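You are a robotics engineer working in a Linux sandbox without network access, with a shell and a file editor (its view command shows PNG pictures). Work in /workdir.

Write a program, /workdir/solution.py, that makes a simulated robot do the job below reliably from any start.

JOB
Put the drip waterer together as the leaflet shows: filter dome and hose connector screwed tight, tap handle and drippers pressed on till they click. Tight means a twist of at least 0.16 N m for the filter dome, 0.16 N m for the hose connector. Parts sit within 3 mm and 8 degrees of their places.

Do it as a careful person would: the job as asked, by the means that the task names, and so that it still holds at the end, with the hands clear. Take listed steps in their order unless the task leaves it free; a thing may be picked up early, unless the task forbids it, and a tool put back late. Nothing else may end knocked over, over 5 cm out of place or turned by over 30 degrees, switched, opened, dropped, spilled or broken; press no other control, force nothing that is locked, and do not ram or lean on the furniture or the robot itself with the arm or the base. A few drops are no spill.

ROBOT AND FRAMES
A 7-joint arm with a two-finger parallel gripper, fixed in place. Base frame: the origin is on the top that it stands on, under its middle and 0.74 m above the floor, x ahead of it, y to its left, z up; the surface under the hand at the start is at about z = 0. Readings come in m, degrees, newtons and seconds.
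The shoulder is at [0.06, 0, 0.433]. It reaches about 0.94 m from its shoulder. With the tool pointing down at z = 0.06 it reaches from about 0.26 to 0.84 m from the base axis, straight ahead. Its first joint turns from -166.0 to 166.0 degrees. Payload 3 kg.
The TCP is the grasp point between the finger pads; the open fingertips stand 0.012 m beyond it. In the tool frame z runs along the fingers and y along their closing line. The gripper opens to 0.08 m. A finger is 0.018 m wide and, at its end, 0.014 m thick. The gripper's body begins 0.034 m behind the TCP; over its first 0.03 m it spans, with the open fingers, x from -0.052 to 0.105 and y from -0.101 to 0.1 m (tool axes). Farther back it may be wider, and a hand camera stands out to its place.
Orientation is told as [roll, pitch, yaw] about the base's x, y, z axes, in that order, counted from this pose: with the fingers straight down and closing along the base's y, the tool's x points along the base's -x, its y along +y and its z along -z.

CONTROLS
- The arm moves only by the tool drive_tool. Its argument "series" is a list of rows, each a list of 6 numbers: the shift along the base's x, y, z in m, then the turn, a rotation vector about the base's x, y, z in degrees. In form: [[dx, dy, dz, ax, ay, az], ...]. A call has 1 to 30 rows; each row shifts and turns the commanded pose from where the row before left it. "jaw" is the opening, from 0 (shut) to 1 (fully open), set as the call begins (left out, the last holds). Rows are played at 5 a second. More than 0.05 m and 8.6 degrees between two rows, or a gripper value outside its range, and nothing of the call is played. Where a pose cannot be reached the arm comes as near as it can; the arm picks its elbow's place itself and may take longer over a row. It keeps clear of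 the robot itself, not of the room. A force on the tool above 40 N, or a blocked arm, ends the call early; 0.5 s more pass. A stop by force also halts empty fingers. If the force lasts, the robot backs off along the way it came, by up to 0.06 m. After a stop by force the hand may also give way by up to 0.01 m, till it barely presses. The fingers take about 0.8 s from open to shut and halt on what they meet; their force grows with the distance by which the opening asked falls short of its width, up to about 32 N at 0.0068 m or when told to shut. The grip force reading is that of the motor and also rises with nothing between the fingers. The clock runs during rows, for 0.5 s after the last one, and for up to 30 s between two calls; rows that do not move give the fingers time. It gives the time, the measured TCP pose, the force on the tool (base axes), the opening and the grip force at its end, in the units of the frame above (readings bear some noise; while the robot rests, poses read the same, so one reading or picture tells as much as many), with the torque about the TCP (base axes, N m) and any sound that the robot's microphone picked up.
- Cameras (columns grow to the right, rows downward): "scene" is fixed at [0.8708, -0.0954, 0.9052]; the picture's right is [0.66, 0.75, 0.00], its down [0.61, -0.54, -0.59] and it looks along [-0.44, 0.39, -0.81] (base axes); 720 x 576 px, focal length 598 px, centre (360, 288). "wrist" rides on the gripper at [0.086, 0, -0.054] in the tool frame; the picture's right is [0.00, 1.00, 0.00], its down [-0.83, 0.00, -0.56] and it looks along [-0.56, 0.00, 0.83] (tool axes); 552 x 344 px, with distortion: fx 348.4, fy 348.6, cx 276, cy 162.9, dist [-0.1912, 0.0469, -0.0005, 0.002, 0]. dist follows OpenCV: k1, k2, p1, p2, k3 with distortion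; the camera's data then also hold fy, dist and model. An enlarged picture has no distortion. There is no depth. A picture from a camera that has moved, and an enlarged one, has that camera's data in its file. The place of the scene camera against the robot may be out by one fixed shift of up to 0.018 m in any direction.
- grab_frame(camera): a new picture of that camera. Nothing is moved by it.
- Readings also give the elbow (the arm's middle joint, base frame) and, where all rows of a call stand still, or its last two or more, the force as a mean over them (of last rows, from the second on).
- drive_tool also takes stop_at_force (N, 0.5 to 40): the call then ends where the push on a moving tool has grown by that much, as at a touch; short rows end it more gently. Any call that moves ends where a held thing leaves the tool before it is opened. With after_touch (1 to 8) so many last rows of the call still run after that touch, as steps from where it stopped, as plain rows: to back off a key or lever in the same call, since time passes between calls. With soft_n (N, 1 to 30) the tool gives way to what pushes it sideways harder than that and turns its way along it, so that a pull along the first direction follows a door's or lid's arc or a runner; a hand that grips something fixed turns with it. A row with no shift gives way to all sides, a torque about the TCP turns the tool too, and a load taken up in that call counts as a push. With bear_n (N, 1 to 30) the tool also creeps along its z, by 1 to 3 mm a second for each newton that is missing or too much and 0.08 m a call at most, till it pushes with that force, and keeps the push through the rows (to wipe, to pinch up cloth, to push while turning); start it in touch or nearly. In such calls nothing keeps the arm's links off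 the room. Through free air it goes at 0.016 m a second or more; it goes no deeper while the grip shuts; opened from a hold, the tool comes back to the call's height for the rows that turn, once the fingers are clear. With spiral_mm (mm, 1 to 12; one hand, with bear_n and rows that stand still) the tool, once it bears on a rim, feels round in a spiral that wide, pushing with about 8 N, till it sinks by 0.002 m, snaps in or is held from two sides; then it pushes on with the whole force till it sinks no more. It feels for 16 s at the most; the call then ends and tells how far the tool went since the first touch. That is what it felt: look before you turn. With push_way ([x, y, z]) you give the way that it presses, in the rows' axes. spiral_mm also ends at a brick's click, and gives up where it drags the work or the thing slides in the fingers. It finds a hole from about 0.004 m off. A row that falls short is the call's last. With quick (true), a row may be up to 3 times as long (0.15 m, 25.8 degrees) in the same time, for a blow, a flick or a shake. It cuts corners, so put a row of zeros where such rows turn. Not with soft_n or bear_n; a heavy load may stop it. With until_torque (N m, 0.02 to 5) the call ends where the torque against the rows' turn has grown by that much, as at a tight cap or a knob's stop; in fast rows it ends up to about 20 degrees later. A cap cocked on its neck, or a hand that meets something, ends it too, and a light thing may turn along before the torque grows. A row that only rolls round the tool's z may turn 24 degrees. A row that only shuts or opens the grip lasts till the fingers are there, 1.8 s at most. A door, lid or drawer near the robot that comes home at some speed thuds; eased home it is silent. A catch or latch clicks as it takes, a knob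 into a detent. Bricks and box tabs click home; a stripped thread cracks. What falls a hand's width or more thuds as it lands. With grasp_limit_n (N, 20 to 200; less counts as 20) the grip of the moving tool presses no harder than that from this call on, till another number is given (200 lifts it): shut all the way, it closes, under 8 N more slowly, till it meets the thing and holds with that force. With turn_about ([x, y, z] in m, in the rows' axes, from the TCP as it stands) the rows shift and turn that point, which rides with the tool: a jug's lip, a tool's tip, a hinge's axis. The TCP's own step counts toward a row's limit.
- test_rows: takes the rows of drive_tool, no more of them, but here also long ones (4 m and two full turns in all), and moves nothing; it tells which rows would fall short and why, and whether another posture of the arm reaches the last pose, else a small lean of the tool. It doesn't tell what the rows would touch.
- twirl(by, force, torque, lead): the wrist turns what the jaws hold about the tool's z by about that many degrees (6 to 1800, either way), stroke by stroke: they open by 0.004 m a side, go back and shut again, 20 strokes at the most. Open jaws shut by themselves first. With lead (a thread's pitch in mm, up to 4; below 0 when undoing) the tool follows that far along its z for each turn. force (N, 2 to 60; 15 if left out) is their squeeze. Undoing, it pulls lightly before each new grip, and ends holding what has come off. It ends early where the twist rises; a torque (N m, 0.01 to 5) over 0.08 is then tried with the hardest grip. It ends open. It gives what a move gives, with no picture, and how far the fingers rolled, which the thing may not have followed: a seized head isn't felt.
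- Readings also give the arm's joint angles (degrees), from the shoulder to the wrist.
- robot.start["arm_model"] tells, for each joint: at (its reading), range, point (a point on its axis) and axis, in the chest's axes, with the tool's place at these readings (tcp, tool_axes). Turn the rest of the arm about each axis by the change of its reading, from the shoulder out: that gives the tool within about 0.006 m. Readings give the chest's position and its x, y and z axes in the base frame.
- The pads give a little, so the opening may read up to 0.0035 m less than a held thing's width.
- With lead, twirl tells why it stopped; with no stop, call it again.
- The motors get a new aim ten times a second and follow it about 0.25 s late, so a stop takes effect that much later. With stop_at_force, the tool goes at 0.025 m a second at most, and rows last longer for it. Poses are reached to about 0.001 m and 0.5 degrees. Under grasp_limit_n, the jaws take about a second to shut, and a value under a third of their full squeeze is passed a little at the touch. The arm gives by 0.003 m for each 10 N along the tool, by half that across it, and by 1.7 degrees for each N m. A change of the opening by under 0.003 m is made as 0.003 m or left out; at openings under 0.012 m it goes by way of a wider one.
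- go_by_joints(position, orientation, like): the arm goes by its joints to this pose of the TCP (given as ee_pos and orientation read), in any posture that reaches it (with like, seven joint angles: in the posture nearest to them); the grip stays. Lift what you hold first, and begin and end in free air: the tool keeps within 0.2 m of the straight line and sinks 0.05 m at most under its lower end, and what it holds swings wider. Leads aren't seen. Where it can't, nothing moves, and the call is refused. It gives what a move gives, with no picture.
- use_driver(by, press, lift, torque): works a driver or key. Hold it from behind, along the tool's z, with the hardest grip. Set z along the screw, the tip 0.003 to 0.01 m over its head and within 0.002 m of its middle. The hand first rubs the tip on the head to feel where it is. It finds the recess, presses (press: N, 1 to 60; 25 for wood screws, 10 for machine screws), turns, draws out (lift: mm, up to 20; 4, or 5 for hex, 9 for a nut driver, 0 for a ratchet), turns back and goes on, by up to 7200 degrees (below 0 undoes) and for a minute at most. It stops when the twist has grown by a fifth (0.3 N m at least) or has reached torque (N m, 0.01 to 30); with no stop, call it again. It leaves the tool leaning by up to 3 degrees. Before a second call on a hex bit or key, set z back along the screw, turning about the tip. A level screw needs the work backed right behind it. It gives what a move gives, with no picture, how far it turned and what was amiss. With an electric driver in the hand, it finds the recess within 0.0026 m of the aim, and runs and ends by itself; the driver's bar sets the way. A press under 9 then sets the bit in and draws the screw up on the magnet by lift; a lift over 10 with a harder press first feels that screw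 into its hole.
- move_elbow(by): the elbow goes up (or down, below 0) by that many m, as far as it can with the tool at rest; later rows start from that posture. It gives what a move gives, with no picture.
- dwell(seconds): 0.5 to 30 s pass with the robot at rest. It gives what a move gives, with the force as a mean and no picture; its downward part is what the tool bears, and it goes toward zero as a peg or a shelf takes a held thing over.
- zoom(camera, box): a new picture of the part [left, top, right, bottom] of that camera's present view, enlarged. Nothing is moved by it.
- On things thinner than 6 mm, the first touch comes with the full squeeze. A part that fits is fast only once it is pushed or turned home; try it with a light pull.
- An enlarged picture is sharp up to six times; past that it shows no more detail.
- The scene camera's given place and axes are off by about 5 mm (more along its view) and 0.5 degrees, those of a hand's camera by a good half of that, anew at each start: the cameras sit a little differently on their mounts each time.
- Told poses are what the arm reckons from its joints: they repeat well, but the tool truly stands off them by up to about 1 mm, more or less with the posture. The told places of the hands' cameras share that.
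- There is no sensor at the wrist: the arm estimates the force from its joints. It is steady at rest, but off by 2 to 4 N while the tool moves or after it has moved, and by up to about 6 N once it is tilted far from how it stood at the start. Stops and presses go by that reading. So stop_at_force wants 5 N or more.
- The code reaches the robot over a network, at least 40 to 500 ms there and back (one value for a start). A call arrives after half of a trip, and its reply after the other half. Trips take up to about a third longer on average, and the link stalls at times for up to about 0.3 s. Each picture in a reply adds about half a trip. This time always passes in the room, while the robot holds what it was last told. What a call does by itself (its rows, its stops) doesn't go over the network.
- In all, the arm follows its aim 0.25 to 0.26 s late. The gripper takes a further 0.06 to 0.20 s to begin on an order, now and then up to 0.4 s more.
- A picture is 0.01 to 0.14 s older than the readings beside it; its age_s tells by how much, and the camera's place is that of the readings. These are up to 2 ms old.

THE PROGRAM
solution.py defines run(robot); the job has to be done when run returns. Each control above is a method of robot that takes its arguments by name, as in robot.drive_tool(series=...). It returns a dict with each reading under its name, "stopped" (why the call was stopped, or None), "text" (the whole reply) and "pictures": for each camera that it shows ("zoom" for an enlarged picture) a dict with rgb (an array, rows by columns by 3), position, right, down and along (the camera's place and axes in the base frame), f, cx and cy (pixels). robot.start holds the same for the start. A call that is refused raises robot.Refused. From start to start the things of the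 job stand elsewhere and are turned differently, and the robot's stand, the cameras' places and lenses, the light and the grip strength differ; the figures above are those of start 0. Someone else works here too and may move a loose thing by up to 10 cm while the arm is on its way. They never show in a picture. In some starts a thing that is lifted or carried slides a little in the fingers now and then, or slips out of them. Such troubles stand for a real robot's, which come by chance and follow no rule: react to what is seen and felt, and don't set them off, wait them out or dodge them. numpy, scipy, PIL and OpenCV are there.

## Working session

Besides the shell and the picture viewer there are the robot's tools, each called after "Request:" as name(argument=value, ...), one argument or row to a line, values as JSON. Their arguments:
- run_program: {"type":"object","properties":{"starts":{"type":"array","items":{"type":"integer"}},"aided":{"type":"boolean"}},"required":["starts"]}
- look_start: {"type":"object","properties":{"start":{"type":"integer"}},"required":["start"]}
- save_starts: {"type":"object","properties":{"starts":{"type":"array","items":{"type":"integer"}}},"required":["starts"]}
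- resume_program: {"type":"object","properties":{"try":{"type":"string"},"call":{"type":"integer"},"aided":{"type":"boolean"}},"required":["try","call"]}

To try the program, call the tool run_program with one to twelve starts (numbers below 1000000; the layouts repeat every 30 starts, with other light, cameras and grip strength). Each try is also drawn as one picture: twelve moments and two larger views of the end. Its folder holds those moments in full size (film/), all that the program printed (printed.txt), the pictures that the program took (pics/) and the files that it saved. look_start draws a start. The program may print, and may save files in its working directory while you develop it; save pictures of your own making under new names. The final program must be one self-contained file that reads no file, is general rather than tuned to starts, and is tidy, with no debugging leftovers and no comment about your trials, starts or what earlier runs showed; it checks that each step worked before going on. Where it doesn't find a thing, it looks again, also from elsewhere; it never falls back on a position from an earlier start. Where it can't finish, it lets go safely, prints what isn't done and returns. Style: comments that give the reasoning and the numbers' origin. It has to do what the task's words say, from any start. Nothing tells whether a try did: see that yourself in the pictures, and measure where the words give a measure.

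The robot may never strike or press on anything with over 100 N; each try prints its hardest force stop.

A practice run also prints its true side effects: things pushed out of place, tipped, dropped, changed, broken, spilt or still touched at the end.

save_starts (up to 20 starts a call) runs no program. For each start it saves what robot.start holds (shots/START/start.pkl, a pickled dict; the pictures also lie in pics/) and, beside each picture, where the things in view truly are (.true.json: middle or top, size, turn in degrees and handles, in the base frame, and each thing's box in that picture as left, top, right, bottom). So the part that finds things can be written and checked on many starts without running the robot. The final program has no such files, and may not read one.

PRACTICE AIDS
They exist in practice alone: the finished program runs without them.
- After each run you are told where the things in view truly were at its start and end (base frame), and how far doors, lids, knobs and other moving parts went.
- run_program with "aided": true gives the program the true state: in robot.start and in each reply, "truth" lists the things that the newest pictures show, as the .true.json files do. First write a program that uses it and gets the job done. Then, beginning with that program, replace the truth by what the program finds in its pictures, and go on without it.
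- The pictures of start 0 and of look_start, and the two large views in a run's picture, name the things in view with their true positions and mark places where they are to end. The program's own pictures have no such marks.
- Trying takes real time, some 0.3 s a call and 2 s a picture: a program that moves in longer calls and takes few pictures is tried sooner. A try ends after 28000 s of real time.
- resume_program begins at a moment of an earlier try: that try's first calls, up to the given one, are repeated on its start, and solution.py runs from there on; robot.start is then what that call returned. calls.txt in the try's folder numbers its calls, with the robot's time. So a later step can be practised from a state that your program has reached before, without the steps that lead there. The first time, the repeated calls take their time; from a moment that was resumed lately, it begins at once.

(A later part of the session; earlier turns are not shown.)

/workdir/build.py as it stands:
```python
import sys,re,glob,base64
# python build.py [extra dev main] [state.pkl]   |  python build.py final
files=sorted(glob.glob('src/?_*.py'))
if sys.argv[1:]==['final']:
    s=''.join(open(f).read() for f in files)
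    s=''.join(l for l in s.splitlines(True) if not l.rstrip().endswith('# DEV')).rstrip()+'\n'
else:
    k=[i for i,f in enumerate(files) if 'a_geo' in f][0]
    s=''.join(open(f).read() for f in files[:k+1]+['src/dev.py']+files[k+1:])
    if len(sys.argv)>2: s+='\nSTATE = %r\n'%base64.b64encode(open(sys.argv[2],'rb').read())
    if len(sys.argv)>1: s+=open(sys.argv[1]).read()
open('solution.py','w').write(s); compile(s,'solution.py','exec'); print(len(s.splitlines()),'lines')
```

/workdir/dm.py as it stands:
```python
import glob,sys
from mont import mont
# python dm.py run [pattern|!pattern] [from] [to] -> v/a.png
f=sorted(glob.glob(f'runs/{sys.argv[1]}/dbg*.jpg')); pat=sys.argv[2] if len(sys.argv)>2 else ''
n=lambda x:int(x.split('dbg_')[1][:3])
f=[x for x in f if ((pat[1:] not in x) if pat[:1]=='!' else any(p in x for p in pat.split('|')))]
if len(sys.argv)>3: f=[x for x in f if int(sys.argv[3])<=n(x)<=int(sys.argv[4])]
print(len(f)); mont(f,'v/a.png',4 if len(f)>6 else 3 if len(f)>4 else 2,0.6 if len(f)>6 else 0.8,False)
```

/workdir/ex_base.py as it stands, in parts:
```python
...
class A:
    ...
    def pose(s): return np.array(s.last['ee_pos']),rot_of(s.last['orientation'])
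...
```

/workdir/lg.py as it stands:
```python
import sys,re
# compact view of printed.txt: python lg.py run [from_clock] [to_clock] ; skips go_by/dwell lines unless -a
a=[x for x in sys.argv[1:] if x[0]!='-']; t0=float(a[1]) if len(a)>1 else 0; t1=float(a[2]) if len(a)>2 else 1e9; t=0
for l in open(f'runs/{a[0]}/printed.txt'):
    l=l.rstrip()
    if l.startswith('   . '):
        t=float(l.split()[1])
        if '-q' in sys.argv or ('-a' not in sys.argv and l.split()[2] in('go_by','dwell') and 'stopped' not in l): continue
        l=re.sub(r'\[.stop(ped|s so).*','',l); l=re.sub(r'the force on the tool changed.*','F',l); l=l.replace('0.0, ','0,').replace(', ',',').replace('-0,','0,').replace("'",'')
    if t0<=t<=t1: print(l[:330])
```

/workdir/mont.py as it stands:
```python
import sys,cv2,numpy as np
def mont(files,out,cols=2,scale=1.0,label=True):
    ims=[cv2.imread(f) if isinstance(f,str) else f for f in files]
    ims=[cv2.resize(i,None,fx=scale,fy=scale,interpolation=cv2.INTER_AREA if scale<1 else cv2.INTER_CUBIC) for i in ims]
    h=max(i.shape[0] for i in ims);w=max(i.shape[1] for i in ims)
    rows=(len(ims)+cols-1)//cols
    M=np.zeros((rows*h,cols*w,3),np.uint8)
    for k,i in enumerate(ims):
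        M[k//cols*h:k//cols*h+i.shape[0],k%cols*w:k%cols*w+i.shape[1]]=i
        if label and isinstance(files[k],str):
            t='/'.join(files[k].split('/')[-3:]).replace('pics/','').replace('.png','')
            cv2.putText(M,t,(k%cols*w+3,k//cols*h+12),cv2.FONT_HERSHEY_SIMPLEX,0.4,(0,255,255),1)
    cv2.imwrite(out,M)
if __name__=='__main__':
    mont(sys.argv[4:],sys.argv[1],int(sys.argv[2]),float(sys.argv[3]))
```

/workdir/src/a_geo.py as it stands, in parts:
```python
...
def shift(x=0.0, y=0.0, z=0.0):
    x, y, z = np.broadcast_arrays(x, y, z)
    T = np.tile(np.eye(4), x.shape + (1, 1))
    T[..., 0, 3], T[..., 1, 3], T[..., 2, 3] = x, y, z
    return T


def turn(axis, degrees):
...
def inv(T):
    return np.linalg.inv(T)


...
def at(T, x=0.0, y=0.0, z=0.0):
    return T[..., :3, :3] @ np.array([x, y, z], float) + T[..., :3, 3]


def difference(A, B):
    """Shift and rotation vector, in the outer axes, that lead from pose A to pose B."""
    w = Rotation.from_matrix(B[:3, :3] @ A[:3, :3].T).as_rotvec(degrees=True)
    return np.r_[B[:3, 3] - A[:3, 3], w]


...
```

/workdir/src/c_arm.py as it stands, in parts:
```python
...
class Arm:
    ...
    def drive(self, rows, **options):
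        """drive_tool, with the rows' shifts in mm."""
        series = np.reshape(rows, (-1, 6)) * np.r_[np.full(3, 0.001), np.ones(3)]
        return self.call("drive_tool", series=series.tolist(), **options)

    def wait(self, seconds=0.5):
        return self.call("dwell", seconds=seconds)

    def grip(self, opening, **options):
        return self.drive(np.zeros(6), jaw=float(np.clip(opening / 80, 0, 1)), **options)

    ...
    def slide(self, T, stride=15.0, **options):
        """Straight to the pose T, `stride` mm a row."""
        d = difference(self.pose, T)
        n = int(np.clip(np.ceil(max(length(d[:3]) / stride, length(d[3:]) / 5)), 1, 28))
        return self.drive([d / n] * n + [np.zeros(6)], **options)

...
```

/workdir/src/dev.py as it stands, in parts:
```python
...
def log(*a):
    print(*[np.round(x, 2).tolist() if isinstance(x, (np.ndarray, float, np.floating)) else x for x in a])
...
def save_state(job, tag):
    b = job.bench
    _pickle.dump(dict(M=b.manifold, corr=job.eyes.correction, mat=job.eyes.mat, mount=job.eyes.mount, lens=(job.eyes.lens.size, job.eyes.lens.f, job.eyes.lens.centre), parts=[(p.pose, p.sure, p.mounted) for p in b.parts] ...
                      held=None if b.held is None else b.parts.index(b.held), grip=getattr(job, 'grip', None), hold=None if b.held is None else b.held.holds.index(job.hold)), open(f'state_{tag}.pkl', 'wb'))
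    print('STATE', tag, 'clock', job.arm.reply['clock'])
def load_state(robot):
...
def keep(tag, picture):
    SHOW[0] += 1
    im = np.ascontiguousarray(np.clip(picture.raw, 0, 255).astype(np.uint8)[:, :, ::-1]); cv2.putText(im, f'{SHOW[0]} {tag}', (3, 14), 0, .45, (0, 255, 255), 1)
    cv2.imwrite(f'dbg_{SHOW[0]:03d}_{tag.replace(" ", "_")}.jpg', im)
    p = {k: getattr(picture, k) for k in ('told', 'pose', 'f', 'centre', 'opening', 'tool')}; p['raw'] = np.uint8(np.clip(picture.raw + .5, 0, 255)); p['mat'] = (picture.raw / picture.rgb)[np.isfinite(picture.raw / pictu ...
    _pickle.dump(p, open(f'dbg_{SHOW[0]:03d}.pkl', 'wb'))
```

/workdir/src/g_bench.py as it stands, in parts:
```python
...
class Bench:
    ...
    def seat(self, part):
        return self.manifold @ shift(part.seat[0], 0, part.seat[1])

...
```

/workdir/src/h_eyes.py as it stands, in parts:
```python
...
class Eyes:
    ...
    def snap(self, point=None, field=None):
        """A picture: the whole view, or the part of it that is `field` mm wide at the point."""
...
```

```bash
cd /workdir && cat > m2.py <<'E'

def run(robot):
    job=load_state(robot)
    arm,eyes,bench,planner=job.arm,job.eyes,job.bench,job.planner
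    foot=lambda:log('foot',at(inv(bench.manifold)@arm.pose@inv(job.grip)))
    look=lambda tag,z=5:keep(tag,eyes.snap(at(bench.seat(bench.parts[2]),z=z),120))
    look('start')
    for k in range(14):
        for j in range(3):
            r=arm.drive([[0,0,0,0,0,-4]]*10+[np.zeros(6)]*2,bear_n=5,until_torque=0.3); foot()
            if r['stopped']: break
        if r['stopped']: break
        T=arm.pose
        arm.grip(56); arm.drive([[0,0,0,0,0,20]]*6); 
        if k%2: look('stroke')
        arm.grip(0); log('regrip', difference(T,arm.pose))
    for k in range(3): arm.wait(1)
    look('stopped'); save_state(job,'stopped')
    for k in range(4):
        r=arm.drive([[0,0,0,0,0,-1]]*2+[np.zeros(6)]*2)
        if abs(r['wrist_torque'][2])>0.5: break
    arm.grip(56); arm.wait(); look('end')
E
python build.py m2.py runs/010_start0/state_touch.pkl
```

```text
1421 lines
```

Request:
resume_program(
  try="010_start0",
  call=154,
)

```text
start 0: the program ran to its end; ended at 397 s after 103 calls; force stops 1, the hardest at 40 N; side effects: dw bowl is still touched; picture: runs/011_start0/film.png
truly, at the start (base frame, m): sealing ring middle [0.19, 0.37, 0.021], turned 0.0 degrees; filter cartridge middle [0.138, 0.43, 0.032], turned 65.0 degrees; filter dome middle [0.079, 0.389, 0.038], turned -7.0 degrees; hose connector middle [0.255, 0.229, 0.021], turned 42.0 degrees; tap handle middle [0.69, 0.203, 0.016], turned 43.0 degrees; red dripper middle [0.72, 0.319, 0.018], turned 126.0 degrees; black dripper middle [0.703, 0.414, 0.018], turned 0.0 degrees; green dripper middle [0.823, 0.364, 0.018], turned -11.0 degrees; white dripper middle [0.787, 0.412, 0.018], turned -9.0 degrees; waterer leaflet middle [0.44, 0.585, 0.134], turned 0.0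 degrees; drip manifold middle [0.44, 0.31, 0.039], turned 0.0 degrees; watering board middle [0.44, 0.315, 0.009], turned 0.0 degrees
truly, at the end (base frame, m): sealing ring middle [0.418, 0.311, 0.057], turned 0.0 degrees; filter dome middle [0.42, 0.311, 0.091], turned -37.0 degrees; hose connector middle [0.256, 0.227, 0.021], turned 15.0 degrees; tap handle middle [0.69, 0.204, 0.016], turned 43.0 degrees; red dripper middle [0.717, 0.317, 0.018], turned -135.0 degrees; black dripper middle [0.703, 0.41, 0.018], turned -99.0 degrees; green dripper middle [0.822, 0.361, 0.018], turned -110.0 degrees; white dripper middle [0.786, 0.408, 0.018], turned -108.0 degrees; drip manifold middle [0.44, 0.311, 0.039], turned 0.0 degrees; watering board middle [0.44, 0.315, 0.009], turned 0.0 degrees; waterer leaflet middle [0.44, 0.585, 0.134], turned 0.0 degrees
47.58]
   . 377.5 drive [0.0, 0.0, 0.0, 0.0, 0.0, -40.0] {'bear_n': 5, 'until_torque': 0.3} [420.7, 311.0, 86.5] [0.4, 0.2, -44.4] F [-2.6, -2.3, 3.9] T [0.07, -0.01, -0.07] w 49.9 32.7  ['stops so far: 1, the hardest at 40 N']
foot [-19.52, 0.25, 47.08]
   . 379.6 drive [0.0, 0.0, 0.0, 0.0, 0.0, 0.0] {'jaw': 0.7} [420.6, 311.0, 86.5] [0.4, 0.2, -44.4] F [-0.6, -0.3, -1.9] T [0.06, -0.06, -0.06] w 55.9 0.0  ['stops so far: 1, the hardest at 40 N']
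   . 381.5 drive [0.0, 0.0, 0.0, 0.0, 0.0, 120.0]  [422.0, 311.2, 87.1] [0.1, 0.1, 75.5] F [0.4, 0.7, 6.1] T [0.01, 0.0, -0.07] w 55.9 0.1  ['stops so far: 1, the hardest at 40 N']
   . 383.2 drive [0.0, 0.0, 0.0, 0.0, 0.0, 0.0] {'jaw': 0.0} [420.5, 311.6, 87.0] [0.3, 0.0, 75.3] F [-1.8, -0.2, 6.4] T [0.26, 0.09, -0.1] w 48.3 31.6  ['stops so far: 1, the hardest at 40 N']
regrip [-0.2, 0.6, 0.5, -0.05, -0.27, 119.7]
   . 384.8 dwell  {'seconds': 1} [420.5, 311.6, 87.0] [0.2, 0.0, 75.4] F [-2.4, -0.7, 7.7] T [0.26, 0.18, -0.08] w 48.3 32.0  ['stops so far: 1, the hardest at 40 N']
   . 386.4 dwell  {'seconds': 1} [420.5, 311.6, 87.0] [0.2, 0.0, 75.4] F [-2.3, -0.7, 7.5] T [0.26, 0.16, -0.08] w 48.3 31.9  ['stops so far: 1, the hardest at 40 N']
   . 388.0 dwell  {'seconds': 1} [420.5, 311.6, 87.0] [0.2, 0.0, 75.4] F [-1.0, -0.8, 6.8] T [0.27, 0.14, -0.14] w 48.3 31.7  ['stops so far: 1, the hardest at 40 N']
STATE stopped clock 388.0
   . 389.6 drive [0.0, 0.0, 0.0, 0.0, 0.0, -2.0]  [420.5, 311.6, 87.0] [0.3, 0.0, 73.5] F [-1.6, 0.9, 6.4] T [-0.02, 0.0, -0.08] w 48.3 31.8  ['stops so far: 1, the hardest at 40 N']
   . 391.1 drive [0.0, 0.0, 0.0, 0.0, 0.0, -2.0]  [420.5, 311.5, 87.0] [0.3, 0.0, 71.3] F [-1.4, 0.7, 5.7] T [-0.01, -0.01, -0.08] w 48.3 31.6  ['stops so far: 1, the hardest at 40 N']
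   . 392.5 drive [0.0, 0.0, 0.0, 0.0, 0.0, -2.0]  [420.5, 311.6, 87.0] [0.3, 0.0, 69.4] F [-2.0, 0.7, 5.8] T [0.13, -0.17, -0.01] w 48.3 32.5  ['stops so far: 1, the hardest at 40 N']
   . 393.9 drive [0.0, 0.0, 0.0, 0.0, 0.0, -2.0]  [420.6, 311.5, 87.0] [0.3, 0.0, 67.4] F [-1.6, 1.1, 5.1] T [-0.02, -0.05, -0.02] w 48.3 31.6  ['stops so far: 1, the hardest at 40 N']
   . 395.3 drive [0.0, 0.0, 0.0, 0.0, 0.0, 0.0] {'jaw': 0.7} [420.6, 311.5, 87.0] [0.3, 0.0, 67.4] F [-1.0, 0.6, -2.0] T [0.01, -0.11, -0.04] w 56.4 0.0  ['stops so far: 1, the hardest at 40 N']
   . 396.4 dwell  {'seconds': 0.5} [420.6, 311.5, 87.0] [0.3, 0.0, 67.4] F [-0.8, 0.5, -2.0] T [0.01, -0.09, -0.04] w 56.4 0.0  ['stops so far: 1, the hardest at 40 N']
```

```bash
cd /workdir && python lg.py 011_start0 | sed 's/{bear_n: 5,until_torque: 0.3}//' | awk 'NR<=60' | cut -c1-170; python dm.py 011_start0 ''
```

```text
   . 179.8 drive [0,0,0,0,0,-40.0]  [421.0,310.4,104.8] [0.1,0.2,35.5] F [0.8,-2.2,4.0] T [0.07,-0.14,0.01] w 46.0 31.8  
foot [-19.13, -0.05, 65.38]
   . 182.8 drive [0,0,0,0,0,-40.0]  [421.1,310.1,104.6] [0.2,0.2,-4.8] F [-2.1,-3.4,6.7] T [0.08,-0.23,0.01] w 46.0 32.0  
foot [-19.06, -0.55, 65.18]
   . 185.8 drive [0,0,0,0,0,-40.0]  [420.9,309.9,104.3] [0.3,0.2,-44.9] F [-1.9,-3.3,4.5] T [-0.05,-0.16,0.05] w 45.8 32.4  
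foot [-19.37, -0.9, 64.88]
   . 187.7 drive [0,0,0,0,0,0.0] {jaw: 0.7} [420.9,309.9,104.3] [0.3,0.2,-44.8] F [-2.7,0.2,-0.7] T [-0.02,-0.19,0.04] w 55.9 0.1  
   . 189.5 drive [0,0,0,0,0,120.0]  [420.7,311.2,101.7] [0.1,0.6,75.8] F [-1.0,1.2,-0.6] T [-0.01,-0.08,-0.04] w 55.9 0.0  
   . 191.1 drive [0,0,0,0,0,0.0] {jaw: 0.0} [420.9,311.4,101.8] [0.1,0.6,75.4] F [0.1,0.4,-0.2] T [0.12,0.04,-0.03] w 46.0 31.9  
regrip [0.0, 1.5, -2.5, -0.36, 0.4, 120.3]
   . 194.1 drive [0,0,0,0,0,-40.0]  [421.5,310.9,101.5] [0.2,0.4,35.3] F [1.7,-0.7,6.4] T [-0.23,0.09,0.08] w 46.0 31.9  
foot [-18.78, 0.43, 62.08]
   . 197.1 drive [0,0,0,0,0,-40.0]  [421.7,310.2,101.1] [0.2,0.4,-4.7] F [-0.8,-3.2,5.6] T [0.02,-0.29,0.03] w 46.0 32.1  
foot [-18.6, -0.43, 61.68]
   . 200.1 drive [0,0,0,0,0,-40.0]  [421.2,309.6,101.1] [0.3,0.4,-44.6] F [0.9,-5.4,5.1] T [-0.05,-0.05,0.0] w 46.0 32.2  
foot [-19.17, -1.1, 61.68]
   . 201.5 drive [0,0,0,0,0,0.0] {jaw: 0.7} [421.3,309.6,101.1] [0.3,0.4,-44.5] F [-1.0,-0.3,0.0] T [-0.03,-0.12,-0.01] w 55.9 0.2  
   . 203.4 drive [0,0,0,0,0,120.0]  [420.4,311.3,98.3] [0.1,0.7,75.6] F [-0.5,-0.4,-2.2] T [-0.01,-0.16,-0.13] w 55.9 0.1  
   . 205.3 drive [0,0,0,0,0,0.0] {jaw: 0.0} [420.7,311.4,98.5] [0.2,0.5,75.2] F [0.3,0.2,-2.0] T [-0.03,-0.16,-0.12] w 45.3 32.2  
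regrip [-0.5, 1.8, -2.6, -0.15, 0.08, 119.8]
   . 209.1 drive [0,0,0,0,0,-40.0]  [421.4,311.1,98.1] [0.2,0.3,35.2] F [1.5,-2.1,4.4] T [-0.05,0.01,-0.03] w 45.3 32.3  
foot [-18.82, 0.67, 58.68]
   . 212.1 drive [0,0,0,0,0,-40.0]  [421.4,310.6,97.9] [0.2,0.3,-5.0] F [-0.4,-3.8,3.3] T [0.01,-0.05,-0.03] w 45.3 31.6  
foot [-18.83, -0.04, 58.48]
   . 215.5 drive [0,0,0,0,0,-40.0]  [421.1,309.9,97.7] [0.3,0.3,-44.7] F [-0.9,-4.7,6.9] T [0.02,0.02,0.05] w 45.3 31.7  
foot [-19.22, -0.85, 58.28]
   . 216.9 drive [0,0,0,0,0,0.0] {jaw: 0.7} [421.2,309.9,97.7] [0.3,0.4,-44.7] F [-0.2,-0.4,-1.1] T [0.04,-0.02,0.05] w 56.1 0.0  
   . 218.8 drive [0,0,0,0,0,120.0]  [420.2,310.7,95.3] [-0.1,0.2,75.6] F [-0.3,0.3,-1.8] T [-0.04,-0.02,0.03] w 56.1 0.1  
   . 220.3 drive [0,0,0,0,0,0.0] {jaw: 0.0} [420.5,310.6,95.4] [-0.1,0.3,75.3] F [-1.0,0.5,-1.8] T [-0.07,-0.12,0.01] w 46.0 31.9  
regrip [-0.6, 0.7, -2.3, -0.47, -0.13, 120.0]
   . 223.3 drive [0,0,0,0,0,-40.0]  [420.6,310.5,95.2] [0,0.2,35.3] F [-2.5,-1.0,5.2] T [0.07,-0.24,0.03] w 46.0 31.7  
foot [-19.49, -0.0, 55.78]
   . 226.3 drive [0,0,0,0,0,-40.0]  [420.7,310.5,94.9] [0.1,0.1,-4.9] F [-1.2,-3.6,5.8] T [-0.08,-0.02,0.03] w 46.0 31.6  
foot [-19.4, -0.22, 55.48]
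   . 229.3 drive [0,0,0,0,0,-40.0]  [420.5,310.8,94.6] [0.2,0.2,-44.6] F [0.9,-2.0,4.7] T [-0.05,0.03,0.03] w 46.0 32.0  
foot [-19.82, -0.04, 55.18]
   . 230.8 drive [0,0,0,0,0,0.0] {jaw: 0.7} [420.4,310.8,94.5] [0.2,0.2,-44.6] F [0.7,0.8,-0.9] T [-0.03,0.02,0.03] w 55.9 0.1  
   . 232.6 drive [0,0,0,0,0,120.0]  [419.9,311.1,92.8] [0.3,0.4,75.9] F [0.5,1.0,-0.1] T [0,0.05,0.12] w 55.9 0.1  
   . 234.3 drive [0,0,0,0,0,0.0] {jaw: 0.0} [421.2,312.0,93.2] [0.2,0,75.3] F [0.6,3.4,0.6] T [-0.09,-0.15,0.04] w 48.3 31.8  
regrip [0.7, 1.2, -1.4, 0.06, -0.23, 119.9]
   . 237.3 drive [0,0,0,0,0,-40.0]  [421.6,311.6,92.5] [0.1,0,35.4] F [1.3,0.1,5.9] T [-0.02,-0.09,0.0] w 48.3 31.6  
foot [-18.42, 1.23, 53.08]
   . 240.3 drive [0,0,0,0,0,-40.0]  [421.9,310.6,92.1] [0.2,0,-4.6] F [6.1,-0.4,5.1] T [-0.27,0.23,0.08] w 48.3 32.7  
foot [-18.12, -0.06, 52.68]
   . 243.3 drive [0,0,0,0,0,-40.0]  [421.3,309.5,91.9] [0.3,0.2,-44.7] F [2.6,-3.2,5.3] T [-0.02,-0.05,-0.04] w 48.3 31.6  
foot [-18.97, -1.3, 52.48]
   . 244.8 drive [0,0,0,0,0,0.0] {jaw: 0.7} [421.3,309.4,91.8] [0.3,0.2,-44.6] F [-0.2,-0.1,-0.5] T [-0.02,-0.1,-0.07] w 56.4 0.0  
   . 246.8 drive [0,0,0,0,0,120.0]  [421.0,311.4,90.0] [0.1,0.4,75.3] F [0,-0.1,-0.4] T [0.08,0.06,0.04] w 56.4 0.1  
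   . 248.3 drive [0,0,0,0,0,0.0] {jaw: 0.0} [420.7,311.5,89.9] [0.1,0.4,75.2] F [-0.2,0,-0.3] T [0.06,0.02,0.04] w 48.3 32.2  
regrip [-0.6, 2.0, -2.0, -0.3, 0.17, 119.9]
   . 251.3 drive [0,0,0,0,0,-40.0]  [421.2,311.2,89.7] [0.2,0.3,35.4] F [1.3,1.3,3.1] T [-0.08,0.17,0.1] w 48.3 31.6  
foot [-19.02, 0.77, 50.28]
   . 254.4 drive [0,0,0,0,0,-40.0]  [421.0,310.8,89.6] [0.2,0.4,-4.9] F [0.3,-3.9,3.2] T [0.13,-0.11,0.06] w 48.3 31.6  
foot [-19.3, 0.17, 50.18]
   . 257.4 drive [0,0,0,0,0,-40.0]  [420.7,310.5,89.3] [0.3,0.4,-44.8] F [-2.0,-2.5,5.2] T [-0.03,-0.07,0.08] w 48.3 32.2  
foot [-19.67, -0.2, 49.88]
   . 259.3 drive [0,0,0,0,0,0.0] {jaw: 0.7} [420.7,310.4,89.3] [0.3,0.4,-44.8] F [-1.3,0.3,-2.8] T [0,-0.11,0.06] w 56.4 0.2  
   . 261.1 drive [0,0,0,0,0,120.0]  [420.8,311.3,87.6] [-0.1,0.1,76.0] F [0,0.3,3.7] T [0.09,0.12,-0.08] w 56.4 0.0  
   . 262.9 drive [0,0,0,0,0,0.0] {jaw: 0.0} [420.4,311.2,87.7] [0.1,0.4,75.8] F [0.1,0.4,3.7] T [-0.02,0.2,-0.04] w 49.0 32.2  
regrip [-0.3, 0.7, -1.6, -0.23, -0.06, 120.6]
10
```

View /workdir/v/a.png

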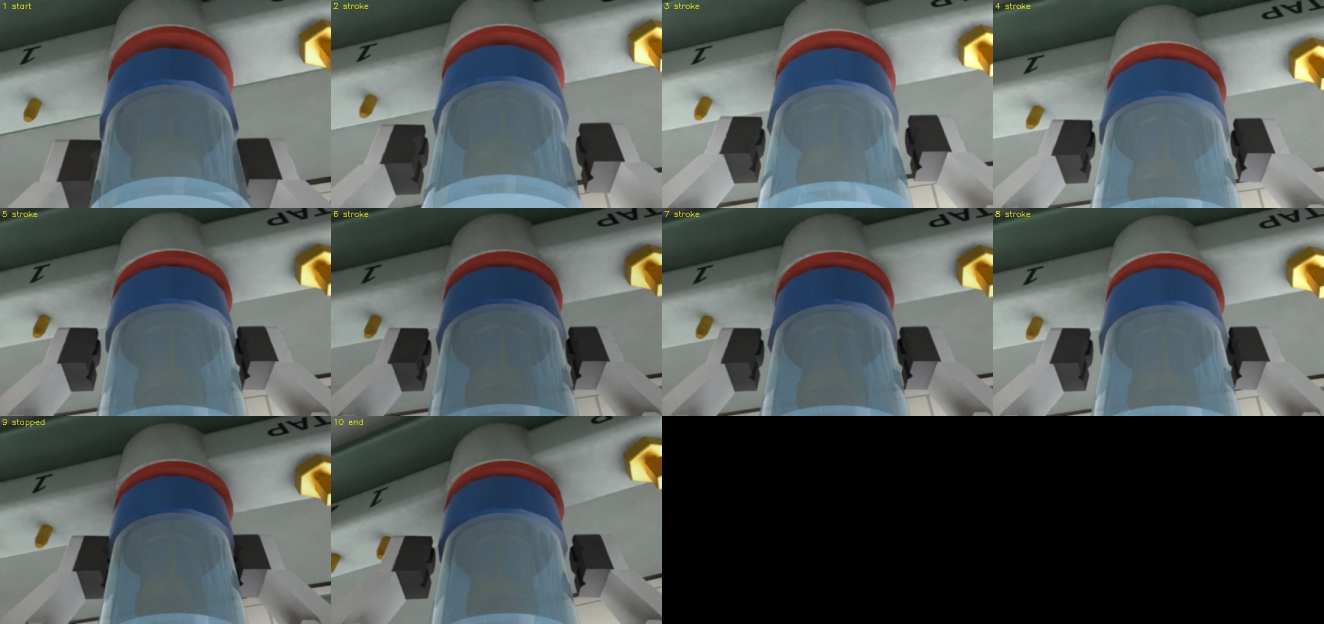

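```bash
cd /workdir && python lg.py 011_start0 | grep -v '^foot\|jaw\|regrip\|120.0\]' | sed 's/{bear_n: 5,until_torque: 0.3}//;s/drive \[0,0,0,0,0,-40.0\]//' | awk 'NR>15' | cut -c1-150; grep -v "stops so far: 1, the hardest at 40 N'\]$" runs/011_start0/printed.txt | grep '^   \.' | head; grep -o "\[.*sound[^]]*\]" runs/011_start0/printed.txt | head; ls runs/011_start0 runs/011_start0/film
```

```text
   . 251.3   [421.2,311.2,89.7] [0.2,0.3,35.4] F [1.3,1.3,3.1] T [-0.08,0.17,0.1] w 48.3 31.6  
   . 254.4   [421.0,310.8,89.6] [0.2,0.4,-4.9] F [0.3,-3.9,3.2] T [0.13,-0.11,0.06] w 48.3 31.6  
   . 257.4   [420.7,310.5,89.3] [0.3,0.4,-44.8] F [-2.0,-2.5,5.2] T [-0.03,-0.07,0.08] w 48.3 32.2  
   . 266.7   [420.7,311.1,87.5] [0.2,0.3,35.8] F [-2.9,-1.7,4.9] T [-0.03,-0.18,0.1] w 48.8 32.1  
   . 269.7   [420.8,310.8,87.3] [0.3,0.3,-4.5] F [-0.8,-1.8,5.4] T [-0.05,-0.08,-0.03] w 48.8 32.0  
   . 273.1   [420.7,310.5,86.9] [0.4,0.3,-44.4] F [-0.3,-2.0,5.2] T [-0.11,-0.12,0.06] w 48.8 32.0  
   . 281.1   [421.2,311.4,87.3] [0.2,0.1,35.4] F [-1.3,0.8,5.9] T [-0.22,-0.07,-0.01] w 49.7 32.4  
   . 284.1   [421.4,310.9,87.1] [0.3,0,-4.7] F [0.9,-0.6,4.0] T [-0.12,-0.05,-0.07] w 49.7 32.3  
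   . 287.5   [421.1,310.4,86.8] [0.3,0.1,-44.6] F [-1.6,-3.6,5.8] T [0.03,-0.1,-0.06] w 49.7 31.8  
   . 297.6   [421.5,311.6,87.4] [0.1,-0.2,35.4] F [-1.1,-0.5,3.1] T [0.15,-0.22,0.03] w 49.0 32.2  
   . 300.6   [421.2,310.9,87.0] [0.3,-0.1,-4.6] F [0.4,-1.3,4.0] T [-0.23,-0.28,-0.07] w 49.0 32.2  
   . 303.6   [421.2,310.3,86.8] [0.3,0,-44.7] F [0.9,-2.9,8.6] T [-0.38,-0.13,0.02] w 49.0 32.1  
   . 311.6   [421.1,311.4,87.3] [0.2,0,35.4] F [-2.9,-1.2,6.8] T [0.25,-0.32,-0.03] w 48.3 32.2  
   . 315.0   [421.1,311.0,86.9] [0.3,0,-4.6] F [2.2,-1.0,6.2] T [0,0.19,0.03] w 48.3 32.2  
   . 318.0   [420.8,310.6,86.7] [0.3,0.1,-44.5] F [-1.2,-1.3,5.1] T [-0.21,-0.08,0.04] w 48.3 31.9  
   . 326.1   [421.0,311.6,87.1] [0.4,0.1,35.2] F [-1.1,0.1,6.1] T [-0.07,0.03,-0.04] w 49.7 32.6  
   . 330.3   [421.2,310.9,87.1] [0.4,0.1,-4.9] F [1.3,-1.9,4.4] T [0.09,-0.07,0.12] w 49.7 31.6  
   . 333.4   [420.8,310.4,86.8] [0.4,0.2,-44.9] F [-1.8,-1.2,5.1] T [-0.11,-0.2,0.03] w 49.7 32.3  
   . 342.1   [420.9,311.6,87.0] [0.2,0,35.3] F [-1.8,-0.2,6.1] T [-0.04,-0.06,0.01] w 49.9 31.6  
   . 345.1   [421.3,310.9,86.8] [0.3,0.1,-4.6] F [0.6,-1.0,4.1] T [-0.18,-0.16,0.03] w 49.9 32.3  
   . 348.2   [421.0,310.5,86.6] [0.3,0.1,-44.7] F [-0.3,-2.0,3.8] T [0.17,-0.31,-0.03] w 49.9 32.0  
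   . 356.2   [421.2,311.7,87.1] [0.2,0,35.4] F [-1.5,-0.1,3.4] T [0.2,-0.38,-0.12] w 49.0 31.5  
   . 359.7   [421.2,311.2,86.7] [0.3,-0.1,-4.8] F [0.7,-2.1,4.0] T [0.07,-0.1,0.06] w 49.0 31.8  
   . 362.7   [420.9,310.7,86.5] [0.3,0,-44.5] F [-0.4,-5.1,5.6] T [0.01,-0.31,-0.08] w 49.0 32.0  
   . 371.4   [420.9,311.5,87.2] [0.3,0,35.5] F [-2.0,1.6,6.7] T [-0.18,-0.12,0.01] w 49.9 32.0  
   . 374.5   [421.0,311.2,87.0] [0.4,0.1,-4.6] F [-1.7,-1.2,4.0] T [0.09,-0.07,-0.06] w 49.9 31.9  
   . 377.5   [420.7,311.0,86.5] [0.4,0.2,-44.4] F [-2.6,-2.3,3.9] T [0.07,-0.01,-0.07] w 49.9 32.7  
STATE stopped clock 388.0
   . 389.6 drive [0,0,0,0,0,-2.0]  [420.5,311.6,87.0] [0.3,0,73.5] F [-1.6,0.9,6.4] T [-0.02,0,-0.08] w 48.3 31.8  
   . 391.1 drive [0,0,0,0,0,-2.0]  [420.5,311.5,87.0] [0.3,0,71.3] F [-1.4,0.7,5.7] T [-0.01,-0.01,-0.08] w 48.3 31.6  
   . 392.5 drive [0,0,0,0,0,-2.0]  [420.5,311.6,87.0] [0.3,0,69.4] F [-2.0,0.7,5.8] T [0.13,-0.17,-0.01] w 48.3 32.5  
   . 393.9 drive [0,0,0,0,0,-2.0]  [420.6,311.5,87.0] [0.3,0,67.4] F [-1.6,1.1,5.1] T [-0.02,-0.05,-0.02] w 48.3 31.6  
runs/011_start0:
calls.txt
dbg_001.pkl
dbg_001_start.jpg
dbg_002.pkl
dbg_002_stroke.jpg
dbg_003.pkl
dbg_003_stroke.jpg
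dbg_004.pkl
dbg_004_stroke.jpg
dbg_005.pkl
dbg_005_stroke.jpg
dbg_006.pkl
dbg_006_stroke.jpg
dbg_007.pkl
dbg_007_stroke.jpg
dbg_008.pkl
dbg_008_stroke.jpg
dbg_009.pkl
dbg_009_stopped.jpg
dbg_010.pkl
dbg_010_end.jpg
film
film.png
pics
printed.txt
solution.py
state_stopped.pkl

runs/011_start0/film:
00_56s.png
01_74s.png
02_91s.png
03_110s.png
04_131s.png
05_155s.png
06_175s.png
07_209s.png
08_247s.png
09_291s.png
10_342s.png
11_397s.png
```

View /workdir/runs/011_start0/film.png

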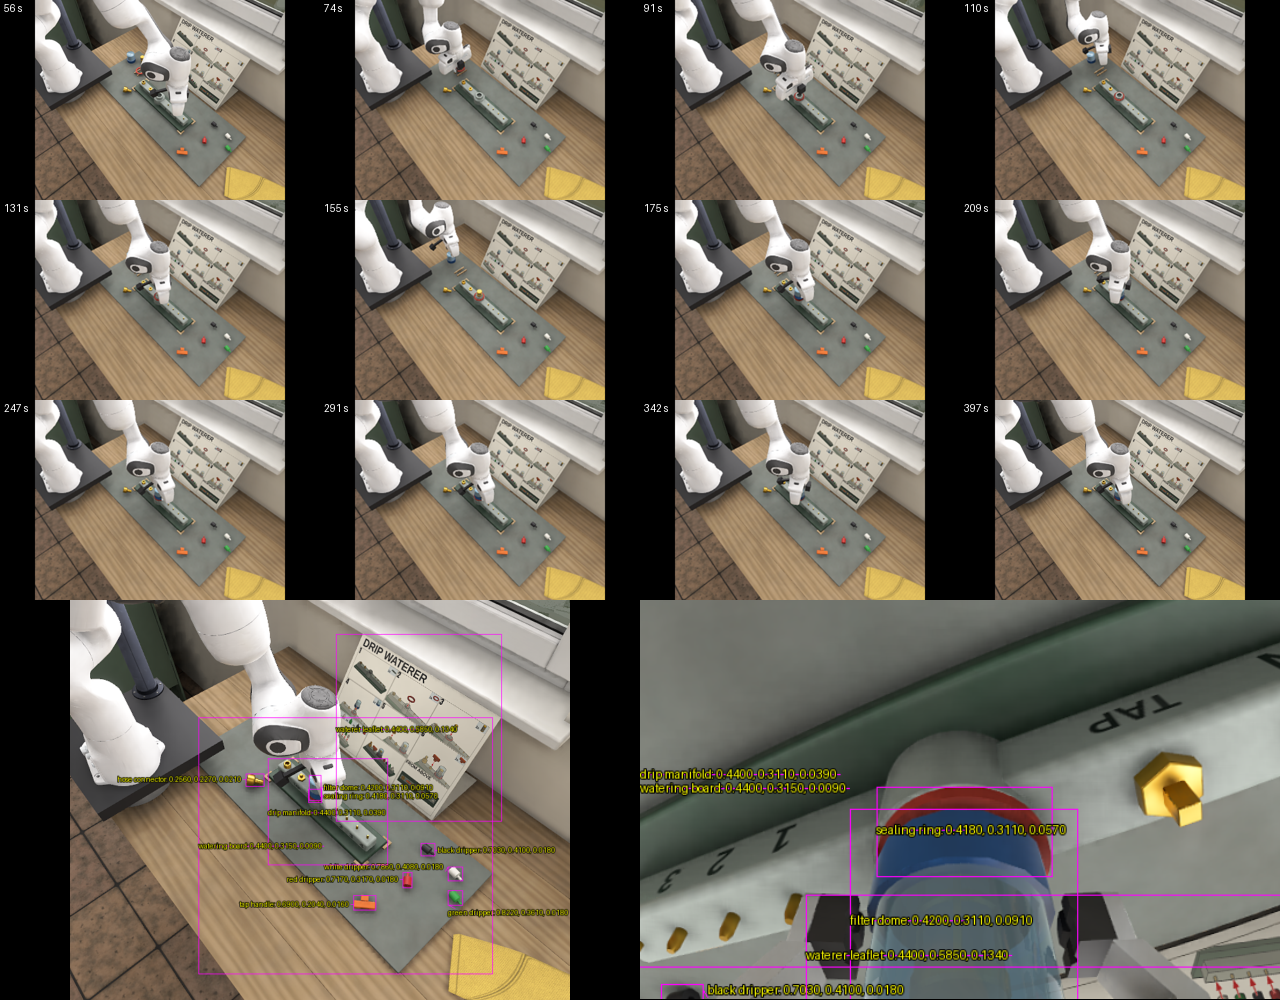

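```bash
cd /workdir && cat > m2.py <<'E'

def run(robot):
    job=load_state(robot)
    arm,eyes,bench,planner=job.arm,job.eyes,job.bench,job.planner
    look=lambda tag,z=5:keep(tag,eyes.snap(at(bench.seat(bench.parts[2]),z=z),120))
    T0=arm.pose; turned=0
    for k in range(12):
        for j in range(3):
            r=arm.drive([[0,0,-4/180,0,0,-4]]*10+[np.zeros(6)]*2,until_torque=0.3,**({'bear_n':5} if k==0 else {})); turned+=40
            if r['stopped']: break
        if r['stopped']: break
        arm.grip(56); arm.drive([[0,0,0,0,0,20]]*6); arm.slide(shift(z=-turned/180)@T0)
        if k%2: look('stroke')
        arm.grip(0)
    for k in range(2): arm.wait(1)
    look('stopped'); save_state(job,'stopped')
    for k in range(16):
        r=arm.drive([[0,0,0,0,0,-1]]*2+[np.zeros(6)]*2)
    arm.grip(56); arm.wait(); look('end')
E
python build.py m2.py runs/010_start0/state_touch.pkl
```

```text
1418 lines
```

Request:
resume_program(
  try="010_start0",
  call=154,
)

```text
start 0: the program ran to its end; ended at 320 s after 76 calls; force stops 0; side effects: none; picture: runs/012_start0/film.png
truly, at the start (base frame, m): sealing ring middle [0.19, 0.37, 0.021], turned 0.0 degrees; filter cartridge middle [0.138, 0.43, 0.032], turned 65.0 degrees; filter dome middle [0.079, 0.389, 0.038], turned -7.0 degrees; hose connector middle [0.255, 0.229, 0.021], turned 42.0 degrees; tap handle middle [0.69, 0.203, 0.016], turned 43.0 degrees; red dripper middle [0.72, 0.319, 0.018], turned 126.0 degrees; black dripper middle [0.703, 0.414, 0.018], turned 0.0 degrees; green dripper middle [0.823, 0.364, 0.018], turned -11.0 degrees; white dripper middle [0.787, 0.412, 0.018], turned -9.0 degrees; waterer leaflet middle [0.44, 0.585, 0.134], turned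 0.0 degrees; drip manifold middle [0.44, 0.31, 0.039], turned 0.0 degrees; watering board middle [0.44, 0.315, 0.009], turned 0.0 degrees
truly, at the end (base frame, m): sealing ring middle [0.419, 0.31, 0.057], turned -1.0 degrees; filter dome middle [0.42, 0.31, 0.09], turned 138.0 degrees; hose connector middle [0.256, 0.227, 0.021], turned 15.0 degrees; tap handle middle [0.69, 0.203, 0.016], turned 43.0 degrees; red dripper middle [0.718, 0.316, 0.018], turned -135.0 degrees; black dripper middle [0.703, 0.41, 0.018], turned -99.0 degrees; green dripper middle [0.822, 0.361, 0.018], turned -110.0 degrees; white dripper middle [0.786, 0.408, 0.018], turned -108.0 degrees; drip manifold middle [0.44, 0.31, 0.039], turned 0.0 degrees; watering board middle [0.44, 0.315, 0.009], turned 0.0 degrees; waterer leaflet middle [0.44, 0.585, 0.134], turned 0.0 degrees
F [0.9, 0.1, -0.9] T [-0.13, 0.01, 0.03] w 46.0 32.5  ['stops so far: 1, the hardest at 40 N']
   . 302.6 drive [0.0, 0.0, 0.0, 0.0, 0.0, -2.0]  [420.4, 310.4, 99.6] [0.1, -0.3, 3.4] F [-1.2, 0.3, -1.1] T [0.09, 0.17, -0.09] w 46.0 31.9  ['stops so far: 1, the hardest at 40 N']
   . 304.1 drive [0.0, 0.0, 0.0, 0.0, 0.0, -2.0]  [420.4, 310.4, 99.6] [0.1, -0.3, 1.4] F [-1.0, 1.5, -1.7] T [-0.11, -0.21, 0.02] w 46.0 32.1  ['stops so far: 1, the hardest at 40 N']
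   . 305.5 drive [0.0, 0.0, 0.0, 0.0, 0.0, -2.0]  [420.3, 310.4, 99.6] [0.1, -0.3, -0.8] F [0.1, -0.6, 0.7] T [-0.03, -0.05, -0.06] w 46.0 32.3  ['stops so far: 1, the hardest at 40 N']
   . 306.9 drive [0.0, 0.0, 0.0, 0.0, 0.0, -2.0]  [420.4, 310.4, 99.6] [0.1, -0.3, -2.7] F [-0.6, -0.6, 0.1] T [0.03, -0.34, 0.0] w 46.0 31.9  ['stops so far: 1, the hardest at 40 N']
   . 308.3 drive [0.0, 0.0, 0.0, 0.0, 0.0, -2.0]  [420.4, 310.5, 99.6] [0.1, -0.3, -4.8] F [-1.8, 1.1, -1.4] T [0.02, -0.22, 0.0] w 46.0 31.8  ['stops so far: 1, the hardest at 40 N']
   . 309.7 drive [0.0, 0.0, 0.0, 0.0, 0.0, -2.0]  [420.4, 310.5, 99.6] [0.1, -0.3, -6.6] F [-1.5, 1.7, -2.2] T [-0.02, -0.18, 0.01] w 46.0 32.5  ['stops so far: 1, the hardest at 40 N']
   . 311.1 drive [0.0, 0.0, 0.0, 0.0, 0.0, -2.0]  [420.3, 310.5, 99.6] [0.1, -0.3, -8.7] F [0.8, -1.3, -0.6] T [0.07, -0.26, 0.05] w 46.0 31.7  ['stops so far: 1, the hardest at 40 N']
   . 312.6 drive [0.0, 0.0, 0.0, 0.0, 0.0, -2.0]  [420.2, 310.3, 99.6] [0.1, -0.3, -10.9] F [1.8, 0.4, -0.2] T [-0.03, 0.27, -0.04] w 46.0 31.9  ['stops so far: 1, the hardest at 40 N']
   . 314.0 drive [0.0, 0.0, 0.0, 0.0, 0.0, -2.0]  [420.2, 310.3, 99.6] [0.1, -0.3, -12.7] F [-0.5, 1.1, -1.8] T [0.07, 0.25, -0.03] w 46.0 32.0  ['stops so far: 1, the hardest at 40 N']
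   . 315.4 drive [0.0, 0.0, 0.0, 0.0, 0.0, -2.0]  [420.2, 310.3, 99.6] [0.1, -0.2, -14.8] F [-0.7, -0.1, -0.2] T [0.02, 0.0, 0.04] w 46.0 32.0  ['stops so far: 1, the hardest at 40 N']
   . 316.8 drive [0.0, 0.0, 0.0, 0.0, 0.0, -2.0]  [420.2, 310.3, 99.6] [0.1, -0.2, -16.6] F [0.1, -1.7, -0.6] T [0.06, -0.31, -0.02] w 46.0 31.8  ['stops so far: 1, the hardest at 40 N']
   . 318.2 drive [0.0, 0.0, 0.0, 0.0, 0.0, 0.0] {'jaw': 0.7} [420.2, 310.3, 99.6] [0.1, -0.2, -16.6] F [-0.3, -1.3, -0.9] T [0.18, -0.06, 0.0] w 55.9 0.1  ['stops so far: 1, the hardest at 40 N']
   . 319.3 dwell  {'seconds': 0.5} [420.3, 310.3, 99.6] [0.1, -0.2, -16.6] F [-0.4, -1.3, -1.1] T [0.18, -0.06, 0.01] w 55.9 0.0  ['stops so far: 1, the hardest at 40 N']
```

```bash
cd /workdir && python lg.py 012_start0 -a | grep -v '^foot\|jaw\|regrip\|120.0\]' | sed 's/{until_torque: 0.3}//;s/drive \[0,0,-0.2,0,0,-40.0\]//' | cut -c1-190 | head -48
```

```text
   . 179.6  {until_torque: 0.3,bear_n: 5} [421.1,310.5,104.6] [0.1,0.2,35.5] F [-0.4,-3.2,5.6] T [0.1,-0.15,-0.02] w 46.0 32.1  
   . 182.6  {until_torque: 0.3,bear_n: 5} [421.2,310.2,104.4] [0.2,0.2,-4.8] F [1.5,-2.6,4.0] T [0.11,0.11,0.02] w 46.0 31.8  
   . 185.6  {until_torque: 0.3,bear_n: 5} [421.0,310,104.1] [0.3,0.2,-44.5] F [-0.6,-2.7,4.0] T [-0.14,0.05,-0.01] w 45.8 31.8  
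   . 190.3 drive [0.1,-0.6,2.1,0.3,0.1,-0.4]  [420.5,310.5,103.6] [0.4,0.1,74.7] F [-0.8,-0.6,-1.1] T [0.17,0.01,-0.05] w 55.9 0.1  
   . 195.2   [420.9,310.7,103.4] [0.4,0,34.9] F [-1.5,-0.5,-1.8] T [0.02,-0.15,-0.11] w 46.0 31.9  
   . 199.1   [420.9,310.6,103.2] [0.4,0,-5.2] F [-0.1,-0.7,-0.1] T [0.05,-0.08,0.0] w 46.0 32.5  
   . 202.5   [420.6,310.2,103.0] [0.4,0.1,-45.3] F [-1.9,-1.4,-0.4] T [0.18,-0.23,0.03] w 46.0 31.8  
   . 206.3 drive [0.6,-0.3,0.2,0.2,-0.3,-0.1]  [421.1,309.9,103.4] [0,-0.2,74.9] F [-1.4,-0.5,-0.1] T [0.05,-0.1,-0.09] w 55.9 0.1  
   . 211.9   [420.6,310.3,104.0] [0.2,-0.3,34.7] F [-0.1,-1.3,-2.0] T [0.14,-0.02,-0.07] w 45.3 32.2  
   . 215.3   [420.6,310.3,103.8] [0.2,-0.2,-5.2] F [-2.1,1.6,-0.7] T [0.01,0.04,0.0] w 45.3 31.5  
   . 218.3   [420.5,310.2,103.7] [0.2,-0.1,-45.3] F [-1.8,2.9,-0.9] T [-0.18,0.1,0.0] w 45.3 31.9  
   . 222.1 drive [-0.4,0.6,-1.5,-0.5,0.2,0.1]  [420.5,310.9,102.5] [0.3,0,74.8] F [-0.5,0,-2.1] T [0.02,0.03,-0.05] w 56.4 0.1  
   . 226.9   [421.1,310.5,102.4] [0.3,0.1,35.0] F [0,0.7,-0.9] T [-0.11,-0.17,-0.02] w 45.8 32.2  
   . 229.9   [421.1,310.2,102.1] [0.3,0.1,-5.4] F [1.1,-1.6,-2.1] T [-0.08,-0.12,0.1] w 45.8 32.2  
   . 232.9   [421.0,309.9,101.9] [0.3,0.2,-45.3] F [4.1,-1.4,-0.7] T [0.04,0.06,0.03] w 45.8 31.5  
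   . 236.8 drive [0.3,-0.2,-0.3,0.5,-0.2,-0.1]  [420.6,310.6,102.4] [0.4,-0.2,75.0] F [0,1.0,0.2] T [-0.03,0.02,-0.03] w 55.9 0.0  
   . 241.7   [420.9,310.5,102.2] [0.4,-0.2,34.8] F [0.4,-0.1,-0.9] T [-0.08,0.02,-0.07] w 46.0 31.8  
   . 244.7   [420.9,310.1,102.0] [0.5,-0.2,-5.1] F [0.7,0.4,-1.3] T [-0.08,0.02,-0.08] w 46.0 32.3  
   . 249.0   [420.8,310,101.8] [0.4,-0.1,-45.1] F [-2.1,-2.7,0.4] T [0.09,-0.1,0.02] w 46.0 32.2  
   . 252.9 drive [-0.1,-0.6,-0.6,-0.3,-0.2,-0.0]  [421.0,309.5,101.3] [0,0,74.7] F [-0.3,0.8,-0.5] T [-0.05,-0.08,-0.13] w 55.9 0.1  
   . 257.8   [420.1,310.2,101.2] [0.1,0,34.8] F [-3.2,3.1,-2.7] T [0,-0.12,0.1] w 45.3 32.3  
   . 260.8   [420.1,310.4,100.9] [0.1,0,-5.4] F [-1.9,3.4,-0.8] T [-0.07,-0.02,0.04] w 45.3 31.1  
   . 263.9   [420.4,310.5,100.4] [0.1,0,-45.2] F [-2.8,2.3,-0.9] T [0.11,-0.12,-0.02] w 45.3 31.9  
   . 268.3 drive [-0.1,0,-1.0,-0.1,0,0.2]  [420.8,310.1,100.4] [0.1,-0.1,74.7] F [-0.1,1.3,0.0] T [-0.19,-0.09,-0.02] w 56.1 0.1  
   . 274.1   [420.4,310.2,100.1] [0.2,0,34.8] F [-1.2,1.3,-1.6] T [-0.04,-0.07,-0.01] w 45.8 32.6  
   . 277.1   [420.8,310.3,99.8] [0.2,0,-5.1] F [0.1,-0.4,-0.9] T [0.01,-0.04,-0.11] w 45.8 32.1  
   . 280.1   [420.7,310.3,99.6] [0.2,0.1,-45.1] F [-0.5,0.1,0.3] T [0.11,-0.25,-0.14] w 45.8 31.7  
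   . 284.0 drive [-0.1,0.1,-0.3,0.1,0,-0.2]  [421.2,310,100.3] [0.2,0.1,74.9] F [-2.2,-0.1,0.0] T [-0.03,-0.26,0.07] w 55.9 0.0  
   . 288.5   [420.4,310.3,99.9] [0,-0.3,34.7] F [-0.3,-0.3,0.1] T [0.13,0.07,-0.2] w 46.0 31.7  
   . 290.7   [420.4,310.4,99.7] [0.1,-0.3,15.2] F [-1.9,-0.2,-0.1] T [0.05,-0.09,0.03] w 46.0 31.8 stopped in row 6: the torque grew by the amount asked; the commanded pose is now the measur
   . 292.3 dwell  {seconds: 1} [420.4,310.4,99.7] [0.1,-0.3,15.2] F [-2.3,0.1,0.2] T [0.15,0.23,0.08] w 46.0 32.2  
   . 294.0 dwell  {seconds: 1} [420.4,310.4,99.7] [0.1,-0.3,15.2] F [-2.3,0.2,0.1] T [0.15,0.23,0.06] w 46.0 31.9  
STATE stopped clock 294.0
   . 295.6 drive [0,0,0,0,0,-2.0]  [420.4,310.4,99.7] [0.1,-0.3,13.4] F [-2.2,1.0,0.6] T [0.11,-0.19,0.11] w 46.0 32.2  
   . 297.0 drive [0,0,0,0,0,-2.0]  [420.4,310.4,99.7] [0.1,-0.3,11.3] F [-0.5,-0.2,0.2] T [-0.13,-0.2,0.05] w 46.0 32.2  
   . 298.4 drive [0,0,0,0,0,-2.0]  [420.4,310.4,99.7] [0.1,-0.3,9.2] F [-1.2,0.8,-1.8] T [0.16,0.06,0.13] w 46.0 32.5  
   . 299.8 drive [0,0,0,0,0,-2.0]  [420.4,310.4,99.7] [0.1,-0.3,7.4] F [-0.3,0,-1.5] T [0.02,0.22,0.09] w 46.0 32.0  
   . 301.2 drive [0,0,0,0,0,-2.0]  [420.4,310.4,99.7] [0.1,-0.3,5.4] F [0.9,0.1,-0.9] T [-0.13,0.01,0.03] w 46.0 32.5  
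   . 302.6 drive [0,0,0,0,0,-2.0]  [420.4,310.4,99.6] [0.1,-0.3,3.4] F [-1.2,0.3,-1.1] T [0.09,0.17,-0.09] w 46.0 31.9  
   . 304.1 drive [0,0,0,0,0,-2.0]  [420.4,310.4,99.6] [0.1,-0.3,1.4] F [-1.0,1.5,-1.7] T [-0.11,-0.21,0.02] w 46.0 32.1  
   . 305.5 drive [0,0,0,0,0,-2.0]  [420.3,310.4,99.6] [0.1,-0.3,-0.8] F [0.1,-0.6,0.7] T [-0.03,-0.05,-0.06] w 46.0 32.3  
   . 306.9 drive [0,0,0,0,0,-2.0]  [420.4,310.4,99.6] [0.1,-0.3,-2.7] F [-0.6,-0.6,0.1] T [0.03,-0.34,0.0] w 46.0 31.9  
   . 308.3 drive [0,0,0,0,0,-2.0]  [420.4,310.5,99.6] [0.1,-0.3,-4.8] F [-1.8,1.1,-1.4] T [0.02,-0.22,0.0] w 46.0 31.8  
   . 309.7 drive [0,0,0,0,0,-2.0]  [420.4,310.5,99.6] [0.1,-0.3,-6.6] F [-1.5,1.7,-2.2] T [-0.02,-0.18,0.01] w 46.0 32.5  
   . 311.1 drive [0,0,0,0,0,-2.0]  [420.3,310.5,99.6] [0.1,-0.3,-8.7] F [0.8,-1.3,-0.6] T [0.07,-0.26,0.05] w 46.0 31.7  
   . 312.6 drive [0,0,0,0,0,-2.0]  [420.2,310.3,99.6] [0.1,-0.3,-10.9] F [1.8,0.4,-0.2] T [-0.03,0.27,-0.04] w 46.0 31.9  
   . 314.0 drive [0,0,0,0,0,-2.0]  [420.2,310.3,99.6] [0.1,-0.3,-12.7] F [-0.5,1.1,-1.8] T [0.07,0.25,-0.03] w 46.0 32.0  
   . 315.4 drive [0,0,0,0,0,-2.0]  [420.2,310.3,99.6] [0.1,-0.2,-14.8] F [-0.7,-0.1,-0.2] T [0.02,0,0.04] w 46.0 32.0  
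```

```bash
cd /workdir && tail -3 runs/012_start0/calls.txt; grep -n "294.0" runs/012_start0/calls.txt; cat > m2.py <<'E'

def run(robot):
    global VERBOSE
    job=load_state(robot)
    arm,eyes,bench,planner=job.arm,job.eyes,job.bench,job.planner
    look=lambda tag,z=5:keep(tag,eyes.snap(at(bench.seat(bench.parts[2]),z=z),120))
    VERBOSE=False
    T0=arm.pose; T0=shift(*T0[:3,3])@turn('z',60)@shift(*-T0[:3,3])@T0; turned=0
    for k in range(6):
        arm.grip(56); arm.slide(shift(z=-turned/180+2)@T0);arm.slide(shift(z=-turned/180)@T0); look('stroke'); arm.grip(0)
        o=[]
        for j in range(20):
            r=arm.drive([[0,0,-3/180,0,0,-3]]*2+[np.zeros(6)]); turned+=6
            o.append('%.2f'%r['wrist_torque'][2])
            if 'ound' in r['text'] or 'crack' in r['text']: o.append(r['text'].split('\n')[-2:])
        log(turned,arm.pose[2,3],arm.force,*o)
    arm.grip(56); arm.wait(); look('end')
E
python build.py m2.py runs/012_start0/state_stopped.pkl
```

```text
228 318.2 s drive_tool
229 319.3 s dwell
230 319.4 s zoom
210:210 294.0 s dwell
1416 lines
```

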